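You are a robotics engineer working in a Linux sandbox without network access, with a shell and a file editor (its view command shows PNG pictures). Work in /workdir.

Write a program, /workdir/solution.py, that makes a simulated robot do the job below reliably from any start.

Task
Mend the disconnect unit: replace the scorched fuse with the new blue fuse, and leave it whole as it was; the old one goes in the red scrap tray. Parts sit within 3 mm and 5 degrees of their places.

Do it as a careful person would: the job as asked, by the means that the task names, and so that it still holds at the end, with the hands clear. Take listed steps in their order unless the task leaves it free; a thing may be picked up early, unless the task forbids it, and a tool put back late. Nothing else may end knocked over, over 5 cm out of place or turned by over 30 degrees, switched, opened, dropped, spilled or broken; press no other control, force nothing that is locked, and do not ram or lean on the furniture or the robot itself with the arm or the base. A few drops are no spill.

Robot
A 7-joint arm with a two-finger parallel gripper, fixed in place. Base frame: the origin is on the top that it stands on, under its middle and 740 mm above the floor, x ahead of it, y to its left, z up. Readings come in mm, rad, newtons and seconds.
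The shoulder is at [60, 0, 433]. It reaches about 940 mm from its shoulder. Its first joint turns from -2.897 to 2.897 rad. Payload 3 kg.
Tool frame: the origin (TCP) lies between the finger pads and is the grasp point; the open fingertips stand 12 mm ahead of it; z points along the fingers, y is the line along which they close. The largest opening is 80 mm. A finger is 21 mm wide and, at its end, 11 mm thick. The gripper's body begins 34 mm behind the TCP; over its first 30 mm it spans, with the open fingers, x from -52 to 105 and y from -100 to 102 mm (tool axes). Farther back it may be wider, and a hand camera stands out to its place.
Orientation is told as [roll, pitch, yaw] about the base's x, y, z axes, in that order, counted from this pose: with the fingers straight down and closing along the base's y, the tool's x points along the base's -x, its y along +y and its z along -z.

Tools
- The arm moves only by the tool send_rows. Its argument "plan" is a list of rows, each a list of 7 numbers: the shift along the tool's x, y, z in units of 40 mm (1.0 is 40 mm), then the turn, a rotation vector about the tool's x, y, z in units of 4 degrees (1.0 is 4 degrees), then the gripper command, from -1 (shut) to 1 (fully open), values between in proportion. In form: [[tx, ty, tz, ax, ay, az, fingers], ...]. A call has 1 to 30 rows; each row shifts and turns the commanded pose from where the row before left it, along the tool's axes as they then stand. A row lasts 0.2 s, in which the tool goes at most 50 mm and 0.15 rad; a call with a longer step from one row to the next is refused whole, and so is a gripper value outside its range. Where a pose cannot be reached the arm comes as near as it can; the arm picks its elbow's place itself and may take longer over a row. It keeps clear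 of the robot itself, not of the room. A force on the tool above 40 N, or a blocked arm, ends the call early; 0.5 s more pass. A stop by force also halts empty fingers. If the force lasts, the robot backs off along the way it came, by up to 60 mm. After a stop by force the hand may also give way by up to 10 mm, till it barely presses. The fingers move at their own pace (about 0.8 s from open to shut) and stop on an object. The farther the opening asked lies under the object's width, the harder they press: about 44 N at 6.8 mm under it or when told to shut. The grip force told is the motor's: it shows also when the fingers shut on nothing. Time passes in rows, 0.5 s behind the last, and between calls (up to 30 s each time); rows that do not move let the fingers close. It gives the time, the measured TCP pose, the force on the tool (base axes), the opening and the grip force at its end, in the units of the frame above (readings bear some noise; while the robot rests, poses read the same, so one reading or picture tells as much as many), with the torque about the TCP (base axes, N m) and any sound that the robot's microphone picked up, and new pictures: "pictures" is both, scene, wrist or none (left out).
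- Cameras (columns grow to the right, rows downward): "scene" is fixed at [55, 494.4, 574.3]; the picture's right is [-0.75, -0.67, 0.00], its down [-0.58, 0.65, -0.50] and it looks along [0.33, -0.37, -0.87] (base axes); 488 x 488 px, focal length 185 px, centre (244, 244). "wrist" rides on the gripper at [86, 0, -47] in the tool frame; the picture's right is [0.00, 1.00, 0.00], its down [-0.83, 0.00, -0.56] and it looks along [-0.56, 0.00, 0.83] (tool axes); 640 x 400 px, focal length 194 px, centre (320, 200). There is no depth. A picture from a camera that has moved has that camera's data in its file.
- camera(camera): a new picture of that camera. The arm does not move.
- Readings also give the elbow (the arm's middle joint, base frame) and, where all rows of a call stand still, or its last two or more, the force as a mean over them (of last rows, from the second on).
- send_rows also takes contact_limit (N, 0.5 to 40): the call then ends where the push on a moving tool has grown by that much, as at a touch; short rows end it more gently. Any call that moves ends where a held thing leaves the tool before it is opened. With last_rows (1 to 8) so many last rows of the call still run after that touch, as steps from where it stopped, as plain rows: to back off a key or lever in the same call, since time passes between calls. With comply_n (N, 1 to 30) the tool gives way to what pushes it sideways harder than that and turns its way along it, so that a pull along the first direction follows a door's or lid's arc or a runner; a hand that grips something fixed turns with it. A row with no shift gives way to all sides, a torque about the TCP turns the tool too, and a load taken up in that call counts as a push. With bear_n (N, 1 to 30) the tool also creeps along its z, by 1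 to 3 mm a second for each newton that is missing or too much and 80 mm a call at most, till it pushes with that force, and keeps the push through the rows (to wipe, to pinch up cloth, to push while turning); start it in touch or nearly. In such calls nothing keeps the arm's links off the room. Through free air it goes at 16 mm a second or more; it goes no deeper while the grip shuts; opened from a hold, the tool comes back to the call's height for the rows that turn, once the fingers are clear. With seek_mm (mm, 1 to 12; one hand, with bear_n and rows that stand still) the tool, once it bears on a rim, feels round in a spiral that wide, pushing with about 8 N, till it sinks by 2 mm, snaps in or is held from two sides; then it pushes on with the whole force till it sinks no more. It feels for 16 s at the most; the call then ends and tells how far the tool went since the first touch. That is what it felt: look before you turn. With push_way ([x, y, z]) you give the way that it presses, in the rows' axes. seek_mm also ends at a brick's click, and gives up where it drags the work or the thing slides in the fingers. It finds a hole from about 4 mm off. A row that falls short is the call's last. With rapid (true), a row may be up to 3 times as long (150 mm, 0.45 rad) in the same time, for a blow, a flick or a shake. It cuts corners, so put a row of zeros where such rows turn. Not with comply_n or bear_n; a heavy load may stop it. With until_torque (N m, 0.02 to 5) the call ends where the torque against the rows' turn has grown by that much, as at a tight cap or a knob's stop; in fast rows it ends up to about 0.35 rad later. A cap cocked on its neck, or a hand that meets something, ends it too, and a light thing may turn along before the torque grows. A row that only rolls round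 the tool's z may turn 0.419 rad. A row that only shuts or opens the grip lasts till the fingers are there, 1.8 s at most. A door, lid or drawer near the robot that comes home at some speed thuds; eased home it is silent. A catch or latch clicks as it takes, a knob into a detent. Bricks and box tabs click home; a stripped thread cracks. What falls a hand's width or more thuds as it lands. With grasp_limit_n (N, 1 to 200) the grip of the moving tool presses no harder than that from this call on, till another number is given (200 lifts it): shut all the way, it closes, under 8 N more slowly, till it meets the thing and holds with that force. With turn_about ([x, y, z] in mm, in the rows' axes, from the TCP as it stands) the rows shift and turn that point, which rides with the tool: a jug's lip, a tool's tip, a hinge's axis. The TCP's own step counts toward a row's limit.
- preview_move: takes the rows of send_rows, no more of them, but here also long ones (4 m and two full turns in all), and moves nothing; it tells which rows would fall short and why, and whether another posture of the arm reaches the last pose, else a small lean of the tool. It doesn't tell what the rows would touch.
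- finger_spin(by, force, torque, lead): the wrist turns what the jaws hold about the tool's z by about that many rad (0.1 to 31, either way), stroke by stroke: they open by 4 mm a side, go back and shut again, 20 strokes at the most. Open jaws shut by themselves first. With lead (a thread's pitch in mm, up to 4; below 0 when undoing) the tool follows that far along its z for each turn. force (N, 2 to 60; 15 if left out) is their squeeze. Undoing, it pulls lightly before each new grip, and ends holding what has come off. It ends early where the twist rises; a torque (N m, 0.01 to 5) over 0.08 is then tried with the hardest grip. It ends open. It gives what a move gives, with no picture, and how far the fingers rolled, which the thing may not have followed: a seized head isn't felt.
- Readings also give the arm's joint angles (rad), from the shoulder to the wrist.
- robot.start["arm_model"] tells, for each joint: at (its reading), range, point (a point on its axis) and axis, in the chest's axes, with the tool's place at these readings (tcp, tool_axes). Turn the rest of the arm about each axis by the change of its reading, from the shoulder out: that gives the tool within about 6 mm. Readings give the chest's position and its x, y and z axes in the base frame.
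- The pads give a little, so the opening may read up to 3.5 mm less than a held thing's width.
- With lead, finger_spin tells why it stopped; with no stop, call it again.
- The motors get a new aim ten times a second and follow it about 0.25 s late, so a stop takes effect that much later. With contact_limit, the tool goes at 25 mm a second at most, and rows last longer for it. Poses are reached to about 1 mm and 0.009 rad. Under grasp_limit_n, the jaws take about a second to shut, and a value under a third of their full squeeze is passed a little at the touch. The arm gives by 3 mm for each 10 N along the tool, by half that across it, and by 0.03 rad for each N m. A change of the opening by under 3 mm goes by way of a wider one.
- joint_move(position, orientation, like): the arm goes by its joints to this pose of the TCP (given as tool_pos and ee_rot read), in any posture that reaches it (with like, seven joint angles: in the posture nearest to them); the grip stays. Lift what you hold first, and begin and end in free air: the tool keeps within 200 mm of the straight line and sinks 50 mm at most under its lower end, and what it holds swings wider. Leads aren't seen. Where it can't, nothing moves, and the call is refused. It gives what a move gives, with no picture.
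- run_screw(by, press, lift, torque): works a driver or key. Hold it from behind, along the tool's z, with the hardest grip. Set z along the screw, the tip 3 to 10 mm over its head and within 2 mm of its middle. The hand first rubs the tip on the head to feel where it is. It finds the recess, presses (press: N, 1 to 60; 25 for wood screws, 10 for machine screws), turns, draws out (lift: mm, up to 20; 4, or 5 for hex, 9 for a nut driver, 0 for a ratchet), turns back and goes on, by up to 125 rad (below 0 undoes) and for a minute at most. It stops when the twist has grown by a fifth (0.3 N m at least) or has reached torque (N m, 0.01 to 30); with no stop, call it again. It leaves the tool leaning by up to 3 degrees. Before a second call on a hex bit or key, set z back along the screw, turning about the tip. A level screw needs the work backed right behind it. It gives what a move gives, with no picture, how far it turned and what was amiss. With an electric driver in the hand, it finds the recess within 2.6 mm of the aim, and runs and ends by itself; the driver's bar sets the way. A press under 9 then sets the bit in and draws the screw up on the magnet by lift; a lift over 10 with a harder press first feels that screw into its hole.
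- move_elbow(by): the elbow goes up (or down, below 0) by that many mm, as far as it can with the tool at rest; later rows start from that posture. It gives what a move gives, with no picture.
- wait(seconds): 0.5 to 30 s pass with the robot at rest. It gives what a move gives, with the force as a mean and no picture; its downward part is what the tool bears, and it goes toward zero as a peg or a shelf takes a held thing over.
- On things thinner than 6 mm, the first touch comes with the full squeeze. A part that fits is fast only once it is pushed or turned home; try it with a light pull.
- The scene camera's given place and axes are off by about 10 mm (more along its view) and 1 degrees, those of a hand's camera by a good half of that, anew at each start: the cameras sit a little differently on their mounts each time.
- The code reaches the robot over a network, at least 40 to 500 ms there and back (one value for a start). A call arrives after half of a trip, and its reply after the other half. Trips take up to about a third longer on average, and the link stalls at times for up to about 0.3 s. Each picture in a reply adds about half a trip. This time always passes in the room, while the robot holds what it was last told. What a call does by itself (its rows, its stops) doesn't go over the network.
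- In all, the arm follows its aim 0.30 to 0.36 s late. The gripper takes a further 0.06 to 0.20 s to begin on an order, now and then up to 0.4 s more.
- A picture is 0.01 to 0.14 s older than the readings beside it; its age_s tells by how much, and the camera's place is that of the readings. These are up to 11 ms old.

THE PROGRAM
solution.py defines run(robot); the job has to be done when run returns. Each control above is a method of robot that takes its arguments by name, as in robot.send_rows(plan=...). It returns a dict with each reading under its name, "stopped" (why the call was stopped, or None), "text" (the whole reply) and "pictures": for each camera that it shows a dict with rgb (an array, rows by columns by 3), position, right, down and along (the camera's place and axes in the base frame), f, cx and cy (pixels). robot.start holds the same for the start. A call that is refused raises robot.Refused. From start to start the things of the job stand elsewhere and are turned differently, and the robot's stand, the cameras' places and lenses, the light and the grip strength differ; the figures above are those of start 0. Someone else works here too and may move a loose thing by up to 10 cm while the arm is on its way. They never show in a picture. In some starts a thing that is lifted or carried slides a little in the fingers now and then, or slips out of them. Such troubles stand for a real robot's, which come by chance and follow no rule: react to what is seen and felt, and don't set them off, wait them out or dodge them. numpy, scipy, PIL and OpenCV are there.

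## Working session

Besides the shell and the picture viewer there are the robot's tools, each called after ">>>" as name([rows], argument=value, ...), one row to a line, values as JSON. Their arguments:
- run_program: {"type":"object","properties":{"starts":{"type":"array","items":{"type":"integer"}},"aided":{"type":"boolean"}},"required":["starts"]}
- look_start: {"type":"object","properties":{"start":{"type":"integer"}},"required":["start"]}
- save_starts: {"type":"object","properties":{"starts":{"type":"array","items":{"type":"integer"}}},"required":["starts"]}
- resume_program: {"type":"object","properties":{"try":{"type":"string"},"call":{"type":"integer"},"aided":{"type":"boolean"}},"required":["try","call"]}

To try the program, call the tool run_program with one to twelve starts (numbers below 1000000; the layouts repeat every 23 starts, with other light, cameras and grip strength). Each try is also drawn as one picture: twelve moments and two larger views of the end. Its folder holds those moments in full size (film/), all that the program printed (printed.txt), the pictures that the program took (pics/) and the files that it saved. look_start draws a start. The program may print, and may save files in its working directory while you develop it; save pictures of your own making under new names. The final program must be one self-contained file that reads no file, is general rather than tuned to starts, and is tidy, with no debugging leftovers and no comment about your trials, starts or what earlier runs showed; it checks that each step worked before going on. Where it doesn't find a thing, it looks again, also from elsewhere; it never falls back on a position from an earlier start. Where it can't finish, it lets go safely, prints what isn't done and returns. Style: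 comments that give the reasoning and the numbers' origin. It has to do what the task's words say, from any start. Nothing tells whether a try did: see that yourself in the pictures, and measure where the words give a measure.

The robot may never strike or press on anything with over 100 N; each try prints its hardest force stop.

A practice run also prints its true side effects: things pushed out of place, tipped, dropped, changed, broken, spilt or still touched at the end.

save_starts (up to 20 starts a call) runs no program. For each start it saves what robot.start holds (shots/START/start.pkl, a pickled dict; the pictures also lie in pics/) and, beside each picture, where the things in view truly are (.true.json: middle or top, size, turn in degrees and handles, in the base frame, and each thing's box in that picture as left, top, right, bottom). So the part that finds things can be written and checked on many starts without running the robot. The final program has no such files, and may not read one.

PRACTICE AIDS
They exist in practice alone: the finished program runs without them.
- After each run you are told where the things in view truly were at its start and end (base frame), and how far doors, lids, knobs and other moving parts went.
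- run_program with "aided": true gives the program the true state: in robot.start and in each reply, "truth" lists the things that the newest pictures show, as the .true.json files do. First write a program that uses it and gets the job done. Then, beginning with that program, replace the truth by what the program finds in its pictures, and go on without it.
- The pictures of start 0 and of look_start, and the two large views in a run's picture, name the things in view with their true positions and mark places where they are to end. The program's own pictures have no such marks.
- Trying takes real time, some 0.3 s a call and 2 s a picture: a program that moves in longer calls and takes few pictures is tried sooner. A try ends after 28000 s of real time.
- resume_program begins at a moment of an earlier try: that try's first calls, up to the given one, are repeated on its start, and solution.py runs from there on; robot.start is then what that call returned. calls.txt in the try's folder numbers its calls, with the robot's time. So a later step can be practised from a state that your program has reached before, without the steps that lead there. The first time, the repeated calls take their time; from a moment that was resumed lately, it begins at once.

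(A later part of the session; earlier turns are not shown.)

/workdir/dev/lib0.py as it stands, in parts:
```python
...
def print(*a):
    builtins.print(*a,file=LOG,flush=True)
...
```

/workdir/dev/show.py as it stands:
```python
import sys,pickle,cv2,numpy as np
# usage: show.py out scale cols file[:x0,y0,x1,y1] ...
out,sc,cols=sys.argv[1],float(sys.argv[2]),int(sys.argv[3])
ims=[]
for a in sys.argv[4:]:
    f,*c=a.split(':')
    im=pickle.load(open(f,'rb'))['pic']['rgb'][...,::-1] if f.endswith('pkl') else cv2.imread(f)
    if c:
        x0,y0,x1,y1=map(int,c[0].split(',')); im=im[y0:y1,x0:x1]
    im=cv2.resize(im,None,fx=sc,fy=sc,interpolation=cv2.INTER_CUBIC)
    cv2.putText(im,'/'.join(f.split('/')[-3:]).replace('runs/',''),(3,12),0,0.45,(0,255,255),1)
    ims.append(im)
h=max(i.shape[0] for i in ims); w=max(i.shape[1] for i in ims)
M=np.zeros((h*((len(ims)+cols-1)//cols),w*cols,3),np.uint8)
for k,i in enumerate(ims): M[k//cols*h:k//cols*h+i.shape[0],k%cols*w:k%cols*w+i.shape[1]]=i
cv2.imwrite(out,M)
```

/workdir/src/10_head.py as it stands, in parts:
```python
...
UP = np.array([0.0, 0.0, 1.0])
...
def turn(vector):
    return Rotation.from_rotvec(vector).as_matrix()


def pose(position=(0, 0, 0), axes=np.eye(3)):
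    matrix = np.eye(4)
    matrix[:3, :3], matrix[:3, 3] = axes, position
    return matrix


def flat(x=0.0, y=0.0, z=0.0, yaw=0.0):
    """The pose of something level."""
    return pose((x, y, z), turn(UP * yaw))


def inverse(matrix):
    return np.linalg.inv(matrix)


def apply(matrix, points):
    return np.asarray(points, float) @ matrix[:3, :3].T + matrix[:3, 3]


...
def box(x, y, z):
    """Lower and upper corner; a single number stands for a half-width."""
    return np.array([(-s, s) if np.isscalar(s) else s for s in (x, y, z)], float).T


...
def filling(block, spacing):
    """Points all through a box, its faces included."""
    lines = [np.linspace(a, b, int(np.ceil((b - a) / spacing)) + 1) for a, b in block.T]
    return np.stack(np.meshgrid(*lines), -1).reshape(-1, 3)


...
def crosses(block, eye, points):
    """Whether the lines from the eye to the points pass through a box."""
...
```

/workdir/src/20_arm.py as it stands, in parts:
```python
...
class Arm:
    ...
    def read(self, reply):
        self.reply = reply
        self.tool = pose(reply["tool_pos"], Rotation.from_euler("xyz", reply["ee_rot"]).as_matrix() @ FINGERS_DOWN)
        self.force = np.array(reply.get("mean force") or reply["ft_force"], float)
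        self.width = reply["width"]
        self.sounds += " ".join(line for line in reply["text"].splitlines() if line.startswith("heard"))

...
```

View /workdir/runs/012_start15/film.png

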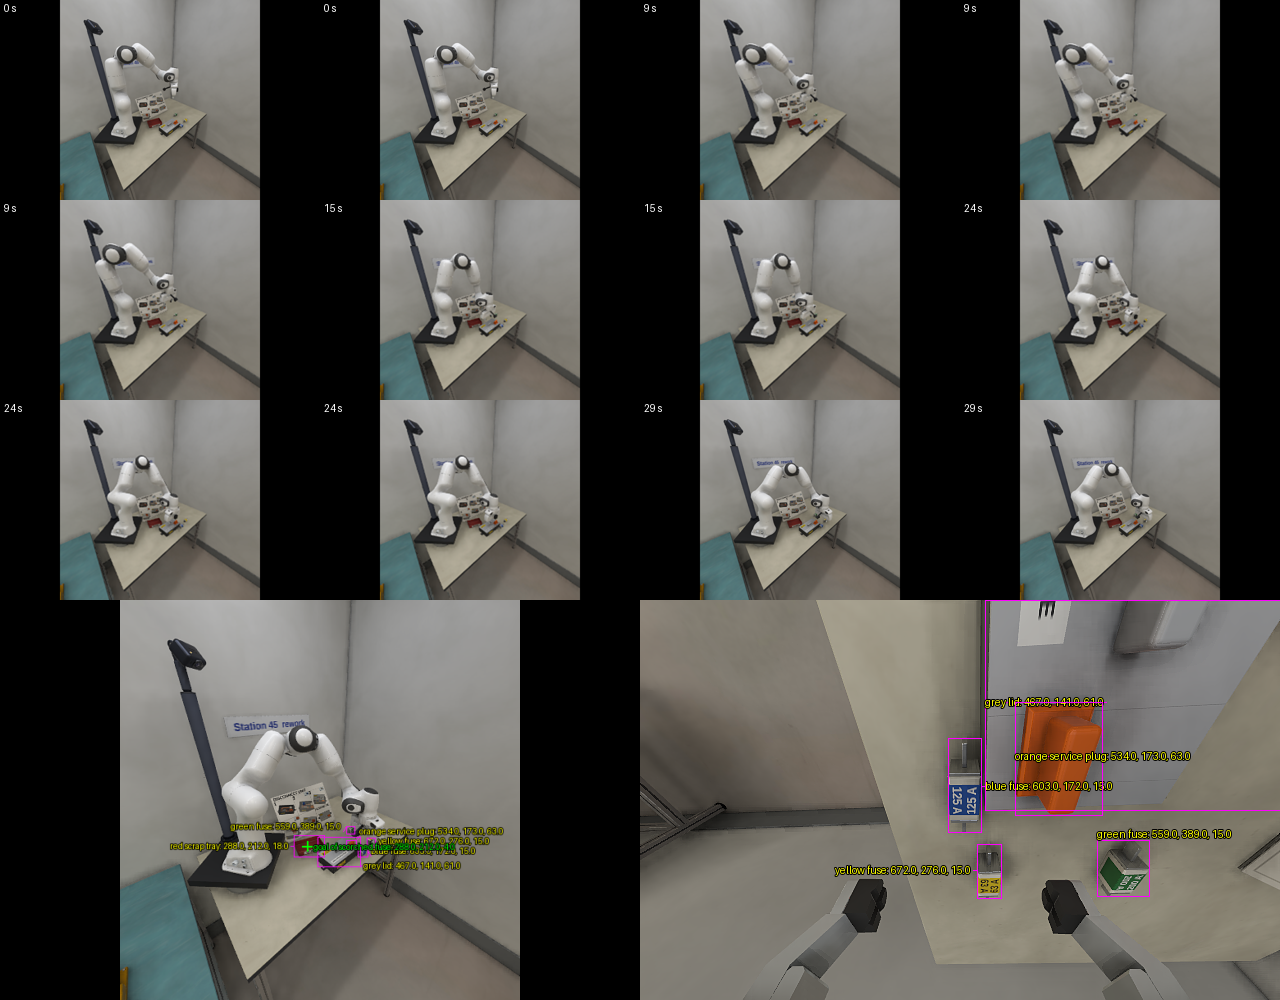

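View /workdir/my/b.png

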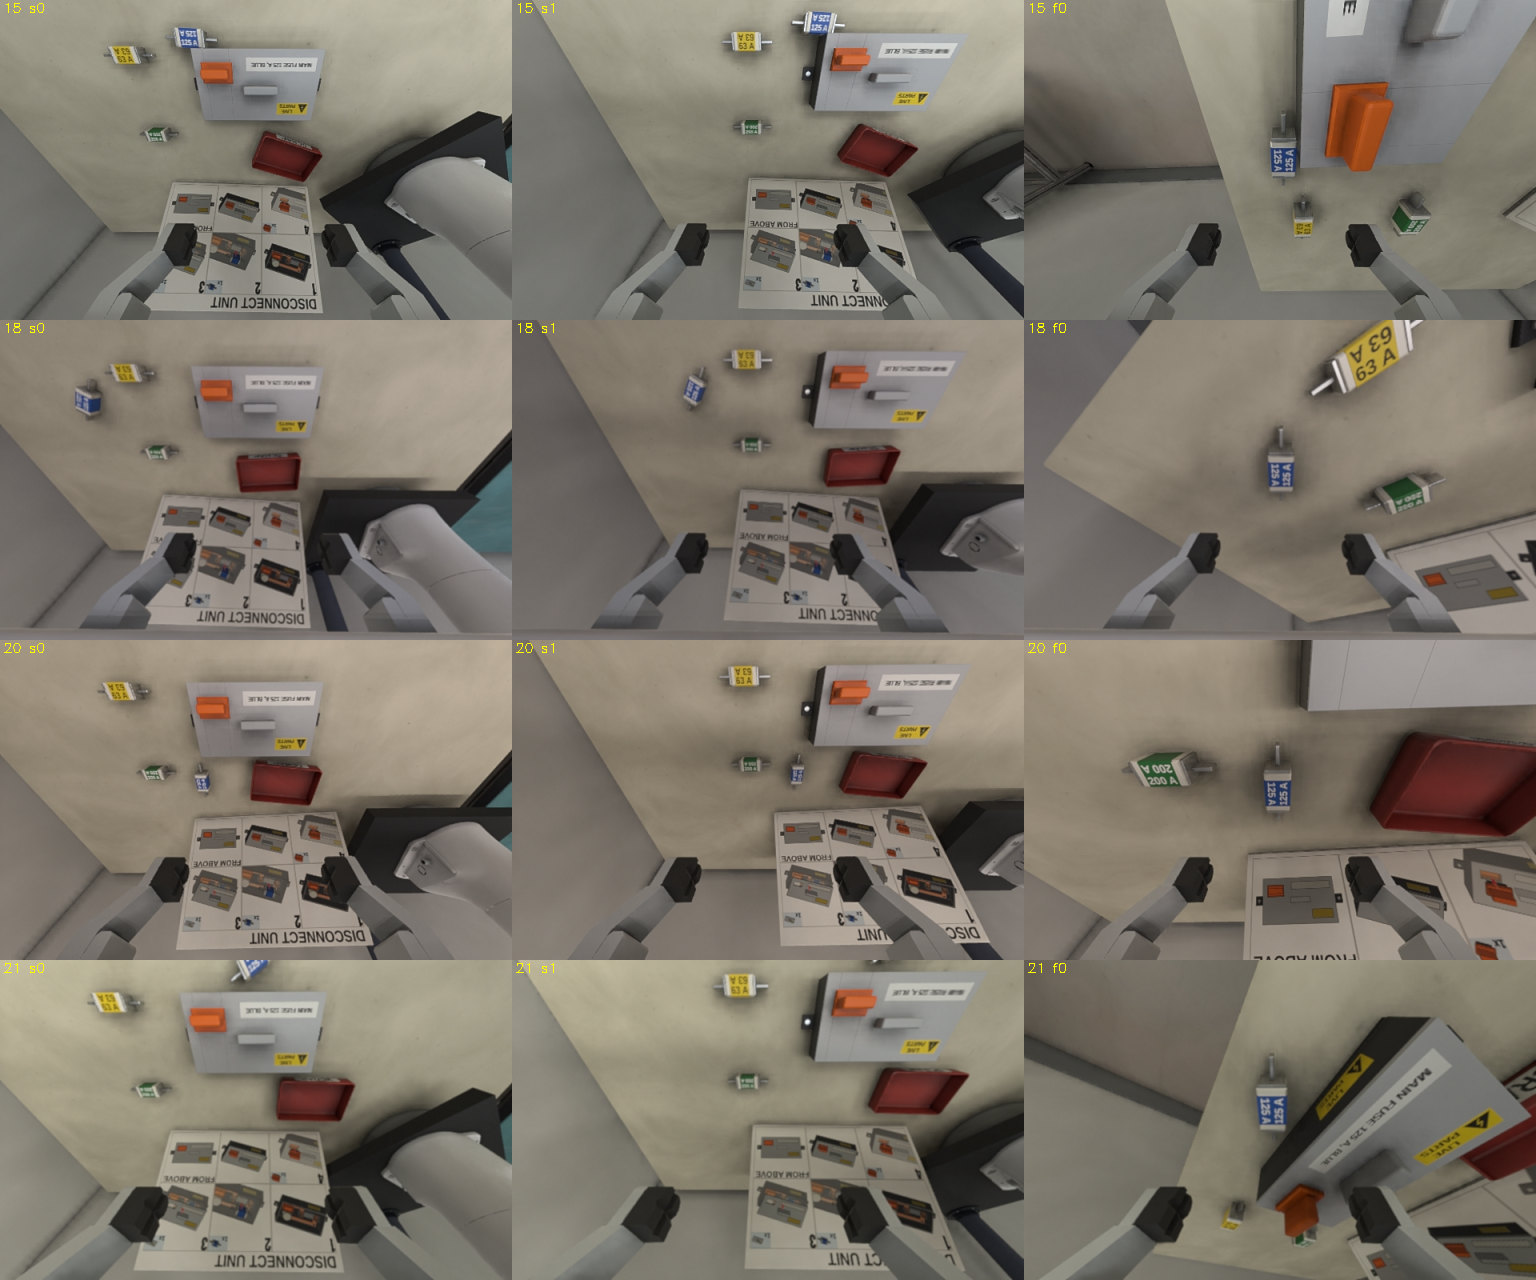

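```bash
cd /workdir && cat > src/30_sight.py <<'E'

# --------------------------------------------------------------------- sight

CAMERA = pose((86, 0, -47), turn((0, -0.597, 0)) @ turn(UP * np.pi / 2))   # as specified, in the tool frame

# Weights on a pixel's shares of red, green and blue that single out each
# paint, and the level halfway between that paint and its nearest rival.
PAINTS = {"yellow": ((0, 1, -1), 0.2), "orange": ((1, 0, -1), 0.3),
          "red": ((1, -1, 0), 0.2), "blue": ((-1, 0, 1), 0.12)}


def finger_blocks(opening):
    """The two fingers in the tool frame; they thicken towards the hand."""
    half = opening / 2
    return [box(10.5, sorted((side * half, side * (half + thick))), z)
            for side in (1, -1) for thick, z in ((13.5, (-7, 12)), (19.5, (-15, -7)), (25.5, (-34, -15)))]


class View:
    """A picture of the hand camera."""

    def __init__(self, arm, picture):
        self.arm, self.tool, self.width = arm, arm.tool, arm.width
        self.rgb = picture["rgb"].astype(np.float32)
        self.f, self.centre = picture["f"], np.array([picture["cx"], picture["cy"]])

    def camera(self, mount=None):
        mount = self.arm.mount if mount is None else mount
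        return self.tool @ pose(mount[:3]) @ CAMERA @ pose(axes=turn(mount[3:]))

    def pixels(self, points, mount=None):
        local = apply(inverse(self.camera(mount)), points)
        return self.centre + self.f * local[..., :2] / np.maximum(local[..., 2:], 1)

    def onto(self, pixels, z):
        """Where the pixels' rays meet a level plane."""
        camera = self.camera()
        rays = np.c_[(pixels - self.centre) / self.f, np.ones(len(pixels))] @ camera[:3, :3].T
        return camera[:3, 3] + rays * (z - camera[2, 3]) / np.minimum(rays[:, 2:], -0.01)

    def sees(self, points):
        """Inside the picture, and hidden by neither the fingers nor the hand,
        which fills the last 60 rows."""
        column, row = np.moveaxis(self.pixels(points), -1, 0)
        seen = (column > 3) & (column < self.rgb.shape[1] - 3) & (row > 3) & (row < self.rgb.shape[0] - 60)
        to_tool = inverse(self.tool)
        eye, local = apply(to_tool, self.camera()[:3, 3]), apply(to_tool, points)
        for finger in finger_blocks(self.width):
            seen &= ~crosses(finger + [[-3], [3]], eye, local)
        return seen

    def colours(self, pixels):
        where = [pixels[..., 1] - 0.5, pixels[..., 0] - 0.5]
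        return np.stack([ndimage.map_coordinates(self.rgb[..., k], where, order=1, mode="nearest")
                         for k in range(3)], -1) * self.arm.balance


def tint(colours, paint):
    """How much of a paint the colours show, whatever their brightness; the
    30 keeps the grain of dark pixels from counting as colour."""
    return colours @ np.array(PAINTS[paint][0], float) / (colours.sum(-1) + 30)


def painted(colours, paint):
    return tint(colours, paint) > PAINTS[paint][1]


class Shape:
    """Boxes with their paints.  The outline of a painted box is looked for as
    a drop in that paint, that of an "any" box as any change of colour; a box
    without paint only hides the others."""

    def __init__(self, spacing, *parts):
        self.parts = parts
        rims = []
        for index, (block, paint) in enumerate(parts):
            for along in range(3) if paint else ():
                a, b = (along + 1) % 3, (along + 2) % 3
                count = int((block[1, along] - block[0, along]) / spacing)
                for i, j, k in itertools.product((0, 1), (0, 1), range(count)):
                    point = block[0] + (block[1] - block[0]) * (k + 0.5) / count
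                    point[a], point[b] = block[i, a], block[j, b]
                    rims.append((index, point, np.eye(3)[along], np.eye(3)[a] * (2 * i - 1), np.eye(3)[b] * (2 * j - 1)))
        self.owner, self.points, self.tangents, self.face_a, self.face_b = map(np.array, zip(*rims))

    def outline(self, view, place):
        """Indices of the rim points that should show as outline in a view."""
        eye = apply(inverse(place), view.camera()[:3, 3])
        sight = self.points - eye
        shown = ((sight * self.face_a).sum(1) < 0) != ((sight * self.face_b).sum(1) < 0)
        paints = np.array([paint for _, paint in self.parts])[self.owner]
        for index, (block, paint) in enumerate(self.parts):
            other = self.owner != index
            shown &= ~(other & crosses(block, eye, eye + 0.99 * sight))
            if paint in PAINTS:
                shown &= ~(other & (paints == paint) & crosses(block + [[-1], [1]], eye, eye + 9 * sight))
        return np.flatnonzero(shown & view.sees(apply(place, self.points)))

    def edges(self, view, place, reach):
        """The model's outline points, the pixels where the picture has their
        edges within `reach` pixels, the normals there, and which were found."""
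        chosen = self.outline(view, place)
        points, owner = self.points[chosen], self.owner[chosen]
        at = view.pixels(apply(place, points))
        along = view.pixels(apply(place, points + self.tangents[chosen])) - at
        along /= np.linalg.norm(along, axis=1, keepdims=True) + 1e-9
        middles = view.pixels(apply(place, [block.mean(0) for block, _ in self.parts]))
        normal = along[:, ::-1] * (1, -1)
        normal *= np.sign(((at - middles[owner]) * normal).sum(1, keepdims=True))
        steps = np.arange(-reach - 1.5, reach + 1.51, 0.5)
        line = at[:, None] + steps[:, None] * normal[:, None]
        profile = np.mean([view.colours(line + k * along[:, None]) for k in (-1, 0, 1)], axis=0)
        # Steps are scaled so that 1 is just above the grain.
        step = np.linalg.norm(profile[:, :-4] - profile[:, 4:], axis=2) / 10
        for index, (_, paint) in enumerate(self.parts):
            if paint in PAINTS:
                level = tint(profile[owner == index], paint)
                step[owner == index] = (level[:, :-4] - level[:, 4:]) / 0.05
        rows, best = np.arange(len(at)), step[:, 1:-1].argmax(1) + 1
        before, peak, after = (step[rows, best + k] for k in (-1, 0, 1))
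        offset = steps[best + 2] + 0.25 * (after - before) / np.maximum(2 * peak - before - after, 1e-6)
        return points, at + offset[:, None] * normal, normal, (peak > 1) & (peak >= before) & (peak >= after)

    def fit(self, views, guess, slack, reaches=(8, 4, 2, 2), mount_slack=(0,) * 6):
        """The pose that lays the outline on the pictures' edges, and the share
        of the outline that it lays within a pixel.  `slack` tells how far the
        guess may be off along and about its own axes, `mount_slack` the same
        for the camera's mount, which is then corrected too."""
        arm, spread = views[0].arm, np.r_[slack, mount_slack]
        free, x, mount = np.flatnonzero(spread), np.zeros(np.count_nonzero(spread)), arm.mount

        def state(x):
            change = np.zeros(12)
            change[free] = x * spread[free]
            return guess @ pose(change[:3], turn(change[3:6])), mount + change[6:]

        def misses(x, matches):
            place, mounted = state(x)
            return np.concatenate([((view.pixels(apply(place, points), mounted) - at) * normal).sum(1)[found]
                                   for view, (points, at, normal, found) in zip(views, matches)])

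        for reach in reaches:
            matches = [self.edges(view, state(x)[0], reach) for view in views]
            scale = max(reach / 5, 0.4)
            x = least_squares(lambda x: np.r_[np.arcsinh(misses(x, matches) / scale * 2) / 2, 0.3 * x],
                              x, loss="cauchy", max_nfev=12).x
            arm.mount = state(x)[1]
        expected = sum(len(match[0]) for match in matches)
        return state(x)[0], (np.abs(misses(x, matches)) < 1).sum() / max(expected, 20)
E
cat > src/40_parts.py <<'E'

# --------------------------------------------------------------------- parts
LID_SHAPE = Shape(5, (box(110, 60, (10, 10)), "any"), (box((-100, 20), (-48, -28), (10, 10)), "any"),
                  (box((-98, -38), (25, 47), (10, 10)), "yellow"), (box((-35, 25), 7, (10, 34)), None),
                  (box((44, 96), (-41, -9), (10, 17)), None), (box((48, 92), (-32, -18), (17, 42)), None))
E
cat > dev/off.py <<'E'
# offline harness
import glob,pickle,time,sys,types
src=''.join(open(f).read() for f in sorted(glob.glob('/workdir/src/[1-8]*.py')))
exec(compile(src,'all','exec'))
np.set_printoptions(precision=2,suppress=True,linewidth=200)
def load(s,name='D.pkl'):
    D=pickle.load(open(sorted(glob.glob(f'/workdir/runs/*_start{s}/{name}'))[-1],'rb'))
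    arm=types.SimpleNamespace(mount=np.zeros(6),balance=np.ones(3)); V={}; T={}
    for k,d in D.items():
        arm.tool,arm.width=d['tool'],d['width']; V[k]=View(arm,d['pic'])
        T.update({t['name']:t for t in d['truth']})
    return arm,V,T
def tpose(t,z): return flat(*t['centre'][:2],z,np.radians(t['yaw']))
def diff(a,b):
    d=inverse(a)@b; return np.r_[d[:3,3],Rotation.from_matrix(d[:3,:3]).as_rotvec(degrees=True)]
def draw(view,shape,place,sc=3,reach=2,pad=20):
    im=cv2.resize(np.clip(view.rgb[...,::-1],0,255).astype(np.uint8),None,fx=sc,fy=sc,interpolation=cv2.INTER_CUBIC)
    P,at,n,ok=shape.edges(view,place,reach); uv=view.pixels(apply(place,P))
    for p in at[ok]: cv2.circle(im,tuple((p*sc-.5).round().astype(int).tolist()),1,(255,0,255),-1)
    for p in uv: cv2.circle(im,tuple((p*sc-.5).round().astype(int).tolist()),1,(0,255,0),-1)
    if pad and len(uv):
        lo=np.maximum((uv.min(0)-pad)*sc,0).astype(int); hi=((uv.max(0)+pad)*sc).astype(int); im=im[lo[1]:hi[1],lo[0]:hi[0]]
    return im
def montage(ims,cols,out='/workdir/my/a.png',names=None):
    h=max(i.shape[0] for i in ims); w=max(i.shape[1] for i in ims)
    M=np.zeros((h*((len(ims)+cols-1)//cols),w*cols,3),np.uint8)
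    for k,i in enumerate(ims):
        M[k//cols*h:k//cols*h+i.shape[0],k%cols*w:k%cols*w+i.shape[1]]=i
        if names is not None: cv2.putText(M,str(names[k]),(k%cols*w+3,k//cols*h+12),0,0.45,(0,255,255),1)
    cv2.imwrite(out,M)
E
cat > /tmp/t.py <<'E'
exec(open('/workdir/dev/off.py').read())
print(CAMERA)
H={}
for s in range(23):
    arm,V,T=load(s); t=time.time()
    G=tpose(T['grey lid'],44)
    g=G@flat(4,-4,0,0.02)
    P,sup=LID_SHAPE.fit([V[k] for k in('c0','c1','c2')],g,(10,10,0,0,0,.05),(14,8,4,2,2),(8,8,8,.02,.02,.02))
    print(s,T['grey lid']['centre'],diff(G,P),round(sup,2),arm.mount[:3],np.degrees(arm.mount[3:]),round(time.time()-t,1))
    H[s]=(arm.mount,P)
pickle.dump(H,open('/workdir/dev/H.pkl','wb'))
E
python /tmp/t.py
```

```text
[[  0.    -0.83  -0.56  86.  ]
 [  1.     0.     0.     0.  ]
 [  0.    -0.56   0.83 -47.  ]
 [  0.     0.     0.     1.  ]]
0 [130.0, 380.0, 61.0] [ 0.03 -0.01  0.    0.    0.    0.53] 0.97 [ 1.09  0.51 -5.35] [-0.06  0.49 -0.77] 0.4
1 [431.0, 247.0, 61.0] [ 0.55  0.02  0.    0.    0.   -0.43] 0.95 [ 2.06 -0.17 -4.85] [-0.06  0.33  0.21] 0.3
2 [431.0, 247.0, 61.0] [  4.38  -5.27   0.     0.     0.   -17.5 ] 0.71 [-0.07 20.08 -5.67] [  0.2  -10.47  14.36] 0.3
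3 [230.0, 480.0, 61.0] [-0.15  0.21  0.    0.    0.    0.48] 0.98 [-1.26 -3.89  8.17] [-0.02  0.28 -0.31] 0.4
4 [467.0, 71.0, 61.0] [-0.46  0.07  0.    0.    0.    0.47] 0.98 [ 0.92 -3.96  1.03] [-0.58  0.39 -0.58] 0.3
5 [361.0, 318.0, 61.0] [0.   0.39 0.   0.   0.   0.35] 0.93 [-0.7   1.47  2.11] [-0.83 -0.37 -0.35] 0.3
6 [431.0, 177.0, 61.0] [  3.29  -8.25   0.     0.     0.   -20.66] 0.33 [-13.59  33.29   3.2 ] [  1.92 -13.74  15.03] 0.3
7 [467.0, 212.0, 61.0] [-0.26  0.09  0.    0.    0.   -0.01] 0.97 [-5.85 -3.38  5.12] [ 0.12 -0.13 -0.03] 0.2
8 [502.0, 177.0, 61.0] [-0.26 -0.31  0.    0.    0.   -0.37] 0.98 [-3.42  2.61  4.77] [-0.14  0.3   0.61] 0.3
9 [230.0, 480.0, 61.0] [ 5.94 -5.77  0.    0.    0.    0.34] 0.66 [ -0.71 -11.42  -4.78] [ 0.13  0.91 -0.4 ] 0.3
10 [180.0, 480.0, 61.0] [4.06 1.11 0.   0.   0.   9.65] 0.36 [ -8.98 -31.63   7.79] [ 1.02  9.95 -4.39] 0.3
11 [467.0, 71.0, 61.0] [ 5.71 -6.08  0.    0.    0.    0.53] 0.7 [ 2.82 -3.34 -7.6 ] [-0.42  0.77 -0.54] 0.3
12 [431.0, 247.0, 61.0] [ 0.63 -0.05  0.    0.    0.   -0.22] 0.96 [3.33 0.67 2.76] [-0.33 -0.67  0.07] 0.3
13 [537.0, 141.0, 61.0] [ -0.84  -6.42   0.     0.     0.   -11.58] 0.71 [ 0.39 10.38 -4.75] [-0.   -6.47  9.43] 0.3
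14 [537.0, 141.0, 61.0] [ 0.59 -0.24  0.    0.    0.   -0.19] 0.89 [-4.83 -3.47  1.72] [0.27 0.24 0.24] 0.3
15 [467.0, 141.0, 61.0] [ 6.08 -5.5   0.    0.    0.    0.15] 0.71 [-1.68 -8.42  2.82] [ 0.16 -0.12 -0.36] 0.3
16 [330.0, 430.0, 61.0] [-0.19 -0.2   0.    0.    0.   -0.34] 0.98 [ 0.56  2.06 -5.26] [0.28 0.64 0.72] 0.3
17 [380.0, -180.0, 61.0] [-0.08  0.01  0.    0.    0.   -0.44] 0.92 [  0.3   -1.54 -11.78] [ 0.77 -0.58  0.16] 0.3
18 [330.0, 380.0, 61.0] [ 0.02  0.05  0.    0.    0.   -0.21] 0.94 [ 1.12 -0.19 -2.44] [ 0.34 -0.43 -0.13] 0.3
19 [396.0, 212.0, 61.0] [ 0.09 -0.05  0.    0.    0.   -0.59] 0.97 [ 2.48 -2.2  -9.92] [ 0.71  0.34 -0.12] 0.3
20 [330.0, 480.0, 61.0] [ 0.04  0.06  0.    0.    0.   -0.44] 0.95 [-3.56  1.3   4.57] [-0.05 -0.39  0.59] 0.3
21 [502.0, 106.0, 61.0] [ 5.21 -0.3   0.    0.    0.    4.2 ] 0.36 [-3.55 -8.1   0.27] [ 0.68  2.18 -3.31] 0.3
22 [361.0, 318.0, 61.0] [ 5.95 -5.76  0.    0.    0.    0.44] 0.69 [-1.37 -3.93 -2.66] [ 0.31  0.25 -0.84] 0.3
```

```bash
cd /workdir && cat > /tmp/t.py <<'E'
exec(open('/workdir/dev/off.py').read())
H={};E=[]
for s in range(23):
    arm,V,T=load(s); t=time.time()
    G=tpose(T['grey lid'],44)
    P=G@flat(4,-4,0,0.02); vs=[]; sups=[]
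    for k in ('out','s0','s1','c0','c1','c2'):
        vs.append(V[k])
        P,sup=LID_SHAPE.fit(vs,P,(10,10,0,0,0,.05),(8,4,2),(6,6,8,.012,.012,.012)); sups.append(sup)
    P,sup=LID_SHAPE.fit(vs,P,(10,10,0,0,0,.05),(2,2),(6,6,8,.012,.012,.012))
    print(s,diff(G,P)[[0,1,5]],np.array(sups),round(sup,2),arm.mount[:3],np.degrees(arm.mount[3:]),round(time.time()-t,1))
    H[s]=(arm.mount,P); E.append(diff(G,P)[[0,1,5]])
print(np.mean(E,0),np.std(E,0))
pickle.dump(H,open('/workdir/dev/H.pkl','wb'))
E
python /tmp/t.py
```

```text
0 [ 0.05 -0.04 -0.03] [0.97 0.97 0.96 0.97 0.96 0.96] 0.96 [ 1.39  1.49 -5.17] [-0.17  0.11 -0.34] 1.2
1 [ 0.44  0.02 -0.06] [0.92 0.92 0.93 0.93 0.94 0.95] 0.95 [ 1.98 -1.18 -4.95] [-0.03  0.66 -0.01] 1.2
2 [ 6.31 -6.18 -0.46] [0.44 0.77 0.67 0.61 0.67 0.67] 0.65 [ 0.97 -7.36 -6.17] [ 0.29 -1.11  0.19] 1.4
3 [ -6.76 -17.45   2.55] [0.6  0.49 0.39 0.32 0.28 0.23] 0.23 [-11.55  13.29  29.56] [ 3.69 -4.52 -4.2 ] 1.4
4 [-0.56  0.05 -0.05] [0.94 0.95 0.96 0.97 0.97 0.98] 0.98 [ 0.95 -3.36  0.93] [-0.57  0.13 -0.15] 1.2
5 [-0.03  0.39  0.  ] [0.95 0.96 0.96 0.95 0.94 0.95] 0.95 [-0.79  1.61  2.04] [-0.79 -0.5   0.  ] 1.2
6 [-0.03 -0.53 -0.07] [0.97 0.98 0.98 0.98 0.97 0.97] 0.97 [ 4.14  3.38 10.  ] [ 0.13  0.43 -0.16] 1.1
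7 [-5.74  5.81  2.26] [0.51 0.48 0.44 0.45 0.55 0.55] 0.55 [ 0.31 -1.54  5.09] [ 0.04  1.34 -1.79] 1.4
8 [-24.11 -49.72  -1.21] [0.62 0.39 0.34 0.32 0.26 0.23] 0.22 [-10.96  12.02  -8.54] [ 1.59 -7.57 -2.86] 1.3
9 [0.12 0.23 0.01] [0.87 0.92 0.94 0.94 0.93 0.93] 0.93 [ 5.87 -4.33 -4.34] [-0.08  0.56 -0.22] 1.1
10 [12.51 -2.63  3.24] [0.59 0.58 0.57 0.8  0.66 0.57] 0.57 [ -0.29 -19.33  15.82] [-0.05  1.53 -2.86] 1.4
11 [-0.59 -0.18 -0.07] [0.94 0.96 0.96 0.96 0.96 0.96] 0.96 [ 8.58  3.52 -7.82] [-0.29  0.45 -0.07] 1.2
12 [ 0.58 -0.01 -0.02] [0.93 0.96 0.97 0.96 0.97 0.97] 0.97 [3.25 0.61 2.64] [-0.29 -0.61 -0.12] 1.1
13 [ 0.47 -0.13  0.05] [0.93 0.96 0.95 0.97 0.97 0.97] 0.97 [ 7.38 -0.87 -4.78] [ 0.07  0.01 -0.23] 1.2
14 [ 13.05 -13.81   3.1 ] [0.57 0.36 0.3  0.28 0.22 0.23] 0.23 [ 4.76  9.33 16.62] [-2.67 -2.18 -5.72] 1.4
15 [0.01 0.48 0.01] [0.97 0.97 0.97 0.98 0.97 0.97] 0.97 [ 4.28 -2.1   2.83] [ 0.19 -0.21 -0.28] 1.1
16 [-22.79 -14.83   5.51] [0.62 0.38 0.37 0.31 0.31 0.29] 0.28 [ 36.4   -4.51 -14.29] [-4.18 -1.28 -7.66] 1.4
17 [0.11 0.02 0.04] [0.86 0.92 0.94 0.93 0.93 0.93] 0.93 [  1.05  -2.56 -11.44] [ 0.47 -0.22 -0.17] 1.3
18 [-17.18 -55.12  -0.26] [0.56 0.37 0.32 0.29 0.26 0.21] 0.21 [  6.79 -17.63  -1.05] [-2.38 -5.01 -3.2 ] 1.2
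19 [ 0.08  0.02 -0.1 ] [0.95 0.96 0.95 0.96 0.96 0.96] 0.96 [ 2.37 -3.02 -9.98] [ 0.74  0.67 -0.49] 1.1
20 [-31.18  -8.27  -0.84] [0.6  0.48 0.42 0.36 0.33 0.29] 0.29 [-21.61 -13.23 -38.14] [ 6.23 -2.   -0.03] 1.4
21 [-0.31 -0.14  0.5 ] [0.43 0.45 0.39 0.38 0.4  0.39] 0.4 [-0.87  3.45 16.41] [-0.21  0.19 -0.09] 1.4
22 [-0.21  0.23 -0.01] [0.95 0.96 0.96 0.96 0.97 0.96] 0.96 [ 4.41  3.   -2.79] [ 0.43 -0.07 -0.51] 1.1
[-3.29 -7.03  0.61] [10.56 15.09  1.56]
```

```bash
cd /workdir && cat > /tmp/t.py <<'E'
exec(open('/workdir/dev/off.py').read())
ims=[]
for s in (2,3,8,14,16,21):
    arm,V,T=load(s); t=time.time()
    G=tpose(T['grey lid'],44)
    P=G@flat(4,-4,0,0.02)
    ims.append(draw(V['out'],LID_SHAPE,P,3,8))
    P,sup=LID_SHAPE.fit([V['out']],P,(10,10,0,0,0,.05),(8,4,2),(6,6,8,.012,.012,.012))
    ims.append(draw(V['out'],LID_SHAPE,P,3,2))
montage(ims,4)
E
python /tmp/t.py
```

```text
(no output)
```

View /workdir/my/a.png

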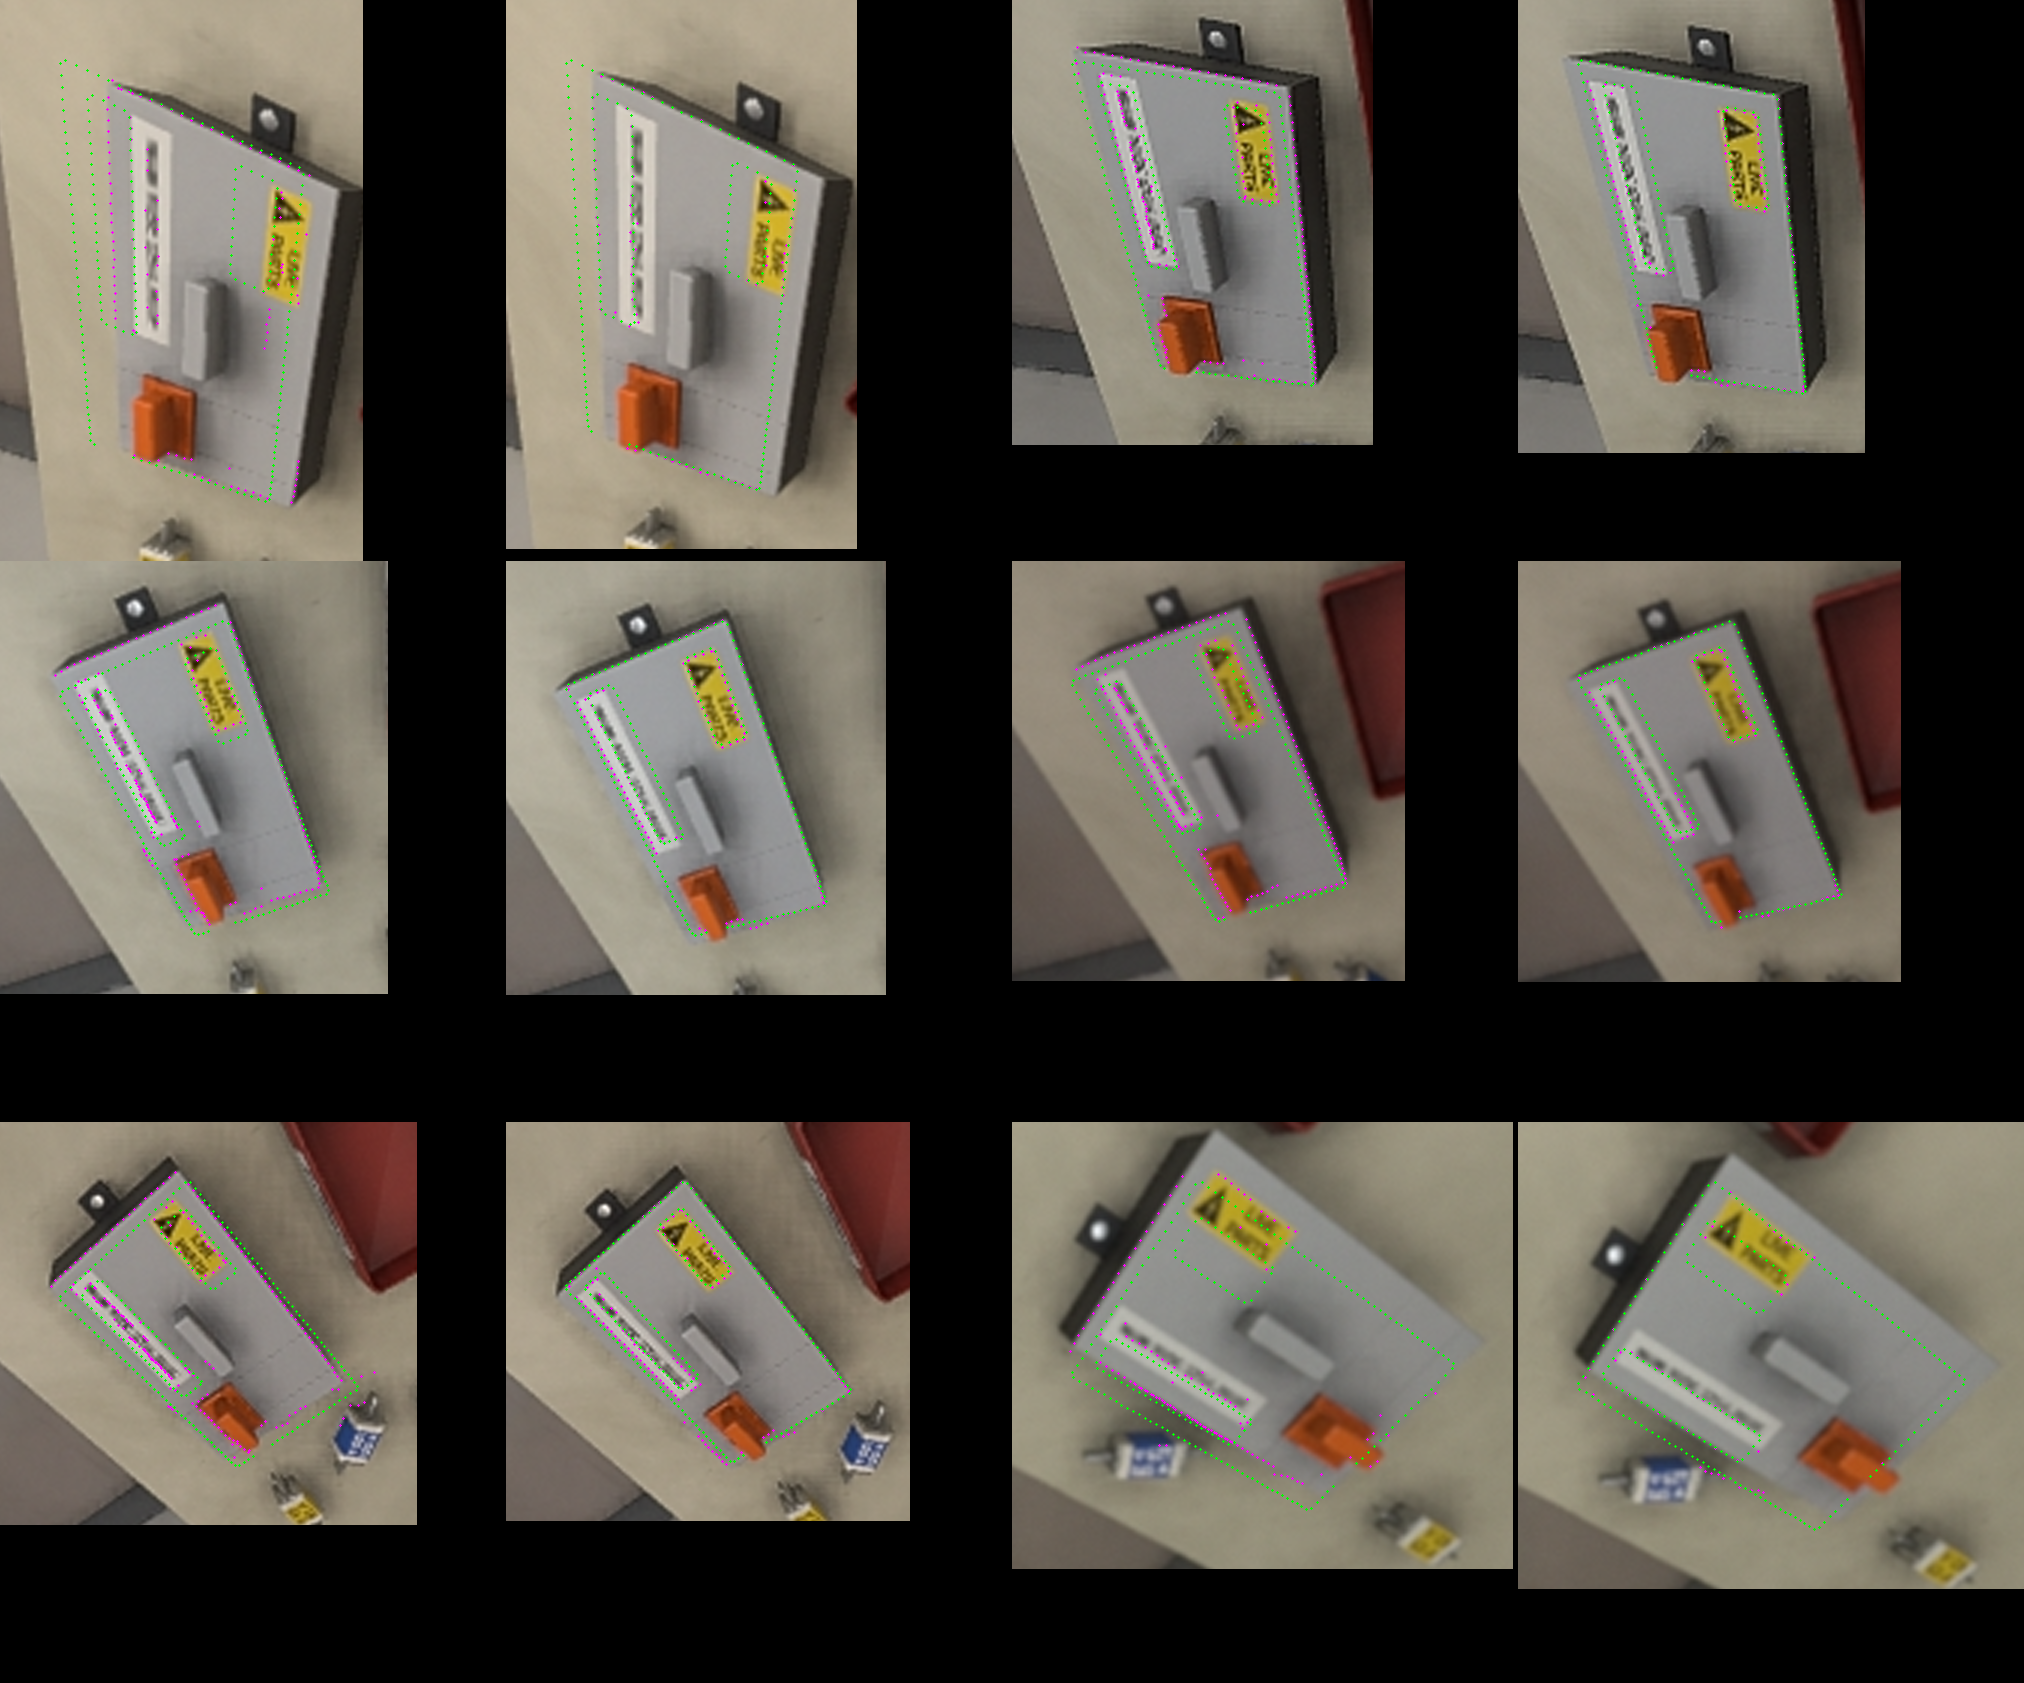

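```bash
cd /workdir && cat > /tmp/t.py <<'E'
exec(open('/workdir/dev/off.py').read())
H={}
for s in range(23):
    arm,V,T=load(s); t=time.time()
    G=tpose(T['grey lid'],44)
    best=None
    for trial in range(12):
        rs=np.random.RandomState(trial); arm.mount=np.r_[rs.randn(3)*(3,3,6),0,0,0]*(trial>0); P=G; vs=[]
        for k in ('s0','s1','c1','c0','c2','out'):
            vs.append(V[k]); P,sup=LID_SHAPE.fit(vs,P,(1,1,0,0,0,.01),(4,2),(6,6,8,.012,.012,.012))
        if sup>.88: break
    P,sup=LID_SHAPE.fit(vs,P,(10,10,0,0,0,.05),(2,2),(6,6,8,.012,.012,.012))
    H[s]=(arm.mount,P); U=P@flat(z=-44)
    v=V['s1']
    def col(M,b,v=v):
        c=v.colours(v.pixels(apply(M,filling(b,2)))); return np.median(c,0)
    sh=lambda c:(c/(c.sum()+30)*100).round().astype(int)
    cs=dict(yel=col(U,box((-75,-40),(26,46),(54,54))),lid=col(U,box((-30,90),(20,50),(54,54))),org=col(U,box((52,88),(-30,-20),(86,86))),
      red=col(tpose(T['red scrap tray'],4),box(40,20,0)),tab=col(U,box((280,400),(-80,150),0)),blue=col(tpose(T['blue fuse'],30),box((-14,14),(-1,1),0),V['f0']))
    print(s,trial,round(sup,2),diff(G,P)[[0,1,5]],int(cs['lid'].mean()),int(cs['tab'].mean()),*[f'{k}{sh(c)}' for k,c in cs.items()])
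pickle.dump(H,open('/workdir/dev/H.pkl','wb'))
E
python /tmp/t.py
```

```text
0 0 0.96 [ 0.05 -0.04 -0.03] 124 126 yel[44 37 11] lid[32 30 30] org[52 26 15] red[50 18 16] tab[35 31 27] blue[17 25 45]
1 0 0.95 [ 0.44  0.01 -0.07] 115 114 yel[45 36 10] lid[33 30 29] org[54 25 13] red[52 17 14] tab[36 31 26] blue[19 25 43]
2 1 0.97 [ 0.34 -0.08 -0.08] 166 157 yel[44 38 11] lid[33 31 30] org[53 26 14] red[52 19 16] tab[34 32 27] blue[17 27 46]
3 0 0.97 [-0.13  0.21  0.04] 145 135 yel[42 38 12] lid[31 31 31] org[51 26 15] red[49 20 18] tab[33 32 28] blue[15 25 46]
4 0 0.98 [-0.56  0.05 -0.05] 166 145 yel[43 38 13] lid[32 32 30] org[51 27 15] red[51 20 17] tab[34 32 27] blue[18 27 44]
5 0 0.95 [-0.03  0.39  0.  ] 99 114 yel[43 37 10] lid[31 30 30] org[52 25 14] red[47 20 19] tab[33 31 28] blue[15 25 45]
6 1 0.97 [-0.03 -0.53 -0.07] 145 136 yel[44 37 12] lid[32 31 31] org[52 26 15] red[51 18 16] tab[34 31 27] blue[16 25 45]
7 0 0.97 [-0.22  0.09  0.02] 139 128 yel[43 37 12] lid[33 31 30] org[52 26 14] red[51 18 15] tab[35 32 26] blue[16 26 44]
8 0 0.97 [-0.16 -0.31 -0.05] 143 134 yel[42 37 13] lid[31 31 31] org[50 26 15] red[49 18 17] tab[33 32 28] blue[15 26 46]
9 1 0.93 [0.12 0.23 0.01] 162 146 yel[43 37 13] lid[32 31 31] org[51 27 16] red[50 19 17] tab[34 32 28] blue[20 26 43]
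10 0 0.96 [ 0.09  0.06 -0.01] 154 135 yel[44 37 12] lid[33 31 30] org[52 26 14] red[51 20 17] tab[35 32 26] blue[17 26 45]
11 1 0.96 [-0.59 -0.18 -0.07] 145 133 yel[44 37 12] lid[33 31 30] org[53 26 14] red[51 19 17] tab[35 32 27] blue[17 26 44]
12 0 0.97 [ 0.58 -0.01 -0.02] 138 131 yel[43 38 12] lid[32 31 30] org[51 27 15] red[50 18 16] tab[34 32 27] blue[17 26 44]
13 0 0.97 [ 0.47 -0.13  0.05] 160 151 yel[43 37 12] lid[32 31 31] org[52 26 15] red[49 20 19] tab[34 32 28] blue[17 26 45]
14 11 0.39 [ 0.83 -0.36 -1.39] 140 125 yel[42 37 14] lid[32 31 31] org[50 25 15] red[49 20 18] tab[34 32 27] blue[27 27 35]
15 1 0.97 [0.01 0.48 0.01] 153 137 yel[42 38 13] lid[31 31 32] org[50 27 16] red[49 19 17] tab[33 32 28] blue[14 25 47]
16 2 0.96 [-0.17 -0.19 -0.08] 142 127 yel[43 37 12] lid[32 31 30] org[52 26 14] red[49 19 17] tab[34 32 27] blue[17 26 45]
17 0 0.93 [0.11 0.01 0.04] 148 121 yel[42 37 13] lid[32 31 31] org[50 26 16] red[49 18 17] tab[33 31 28] blue[17 24 43]
18 0 0.91 [0.04 0.08 0.1 ] 136 108 yel[43 37 12] lid[32 31 31] org[50 26 15] red[48 20 19] tab[33 31 27] blue[18 25 45]
19 1 0.96 [ 0.08  0.02 -0.1 ] 111 91 yel[42 37 12] lid[30 30 31] org[49 26 16] red[46 17 15] tab[32 31 27] blue[16 25 44]
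20 0 0.95 [-0.16  0.06 -0.07] 141 124 yel[43 37 12] lid[32 31 30] org[51 26 15] red[48 20 18] tab[34 31 27] blue[16 25 44]
21 11 0.28 [ 2.15 -0.63 -0.02] 147 137 yel[32 32 29] lid[31 31 31] org[32 30 30] red[47 21 19] tab[34 32 27] blue[29 29 34]
22 1 0.96 [-0.21  0.23 -0.01] 113 124 yel[43 37 10] lid[32 31 30] org[53 25 12] red[48 20 18] tab[34 32 27] blue[15 26 45]
```

```bash
cd /workdir && cat > /tmp/t.py <<'E'
exec(open('/workdir/dev/off.py').read())
H=pickle.load(open('/workdir/dev/H.pkl','rb'))
def rect(v,M,xr,yr,s,grid=5):
    xs=np.arange(xr[0],xr[1],1/s); ys=np.arange(yr[1],yr[0],-1/s); X,Y=np.meshgrid(xs,ys)
    uv=(v.pixels(apply(M,np.stack([X,Y,0*X],-1)))-.5).astype(np.float32)
    im=np.clip(cv2.remap(np.ascontiguousarray(v.rgb[...,::-1]),uv[...,0],uv[...,1],cv2.INTER_CUBIC)*1.3,0,255).astype(np.uint8)
    for x in range(xr[0],xr[1],grid):
        for y in range(yr[0],yr[1],grid): cv2.circle(im,(int((x-xr[0])*s),int((yr[1]-y)*s)),1,(0,255,0) if x and y else (0,0,255),-1)
    return im
ims=[]
for s in (4,8,12):
    arm,V,T=load(s); arm.mount=H[s][0]
    ims.append(rect(V['f0'],tpose(T['blue fuse'],30),(-50,50),(-25,25),8))
    U=H[s][1]@flat(70,-25,-44)
    ims.append(rect(V['c0'],U@flat(z=61),(-50,50),(-25,25),8))
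arm,V,T=load(12); arm.mount=H[12][0];U=H[12][1]@flat(70,-25,-44)
ims.append(rect(V['c2'],U@flat(z=61),(-50,50),(-25,25),8))
ims.append(rect(V['c2'],U@flat(z=86),(-50,50),(-25,25),8))
montage(ims,2)
E
python /tmp/t.py; python dev/show.py my/b.png 1.2 2 runs/008_start17/{g0,j0,b0,b2}.pkl; ls runs/008_start17 runs/009* runs/010*
```

```text
runs/008_start17:
b0.pkl
b1.pkl
b2.pkl
b3.pkl
b4.pkl
calls.txt
film
film.png
g0.pkl
g1.pkl
g2.pkl
j0.pkl
j1.pkl
j2.pkl
log.txt
pics
printed.txt
solution.py

runs/009_start17:
calls.txt
film
film.png
l.pkl
log.txt
p.pkl
pics
printed.txt
solution.py

runs/010_start17:
calls.txt
film
film.png
l.pkl
log.txt
p.pkl
pics
printed.txt
solution.py
```

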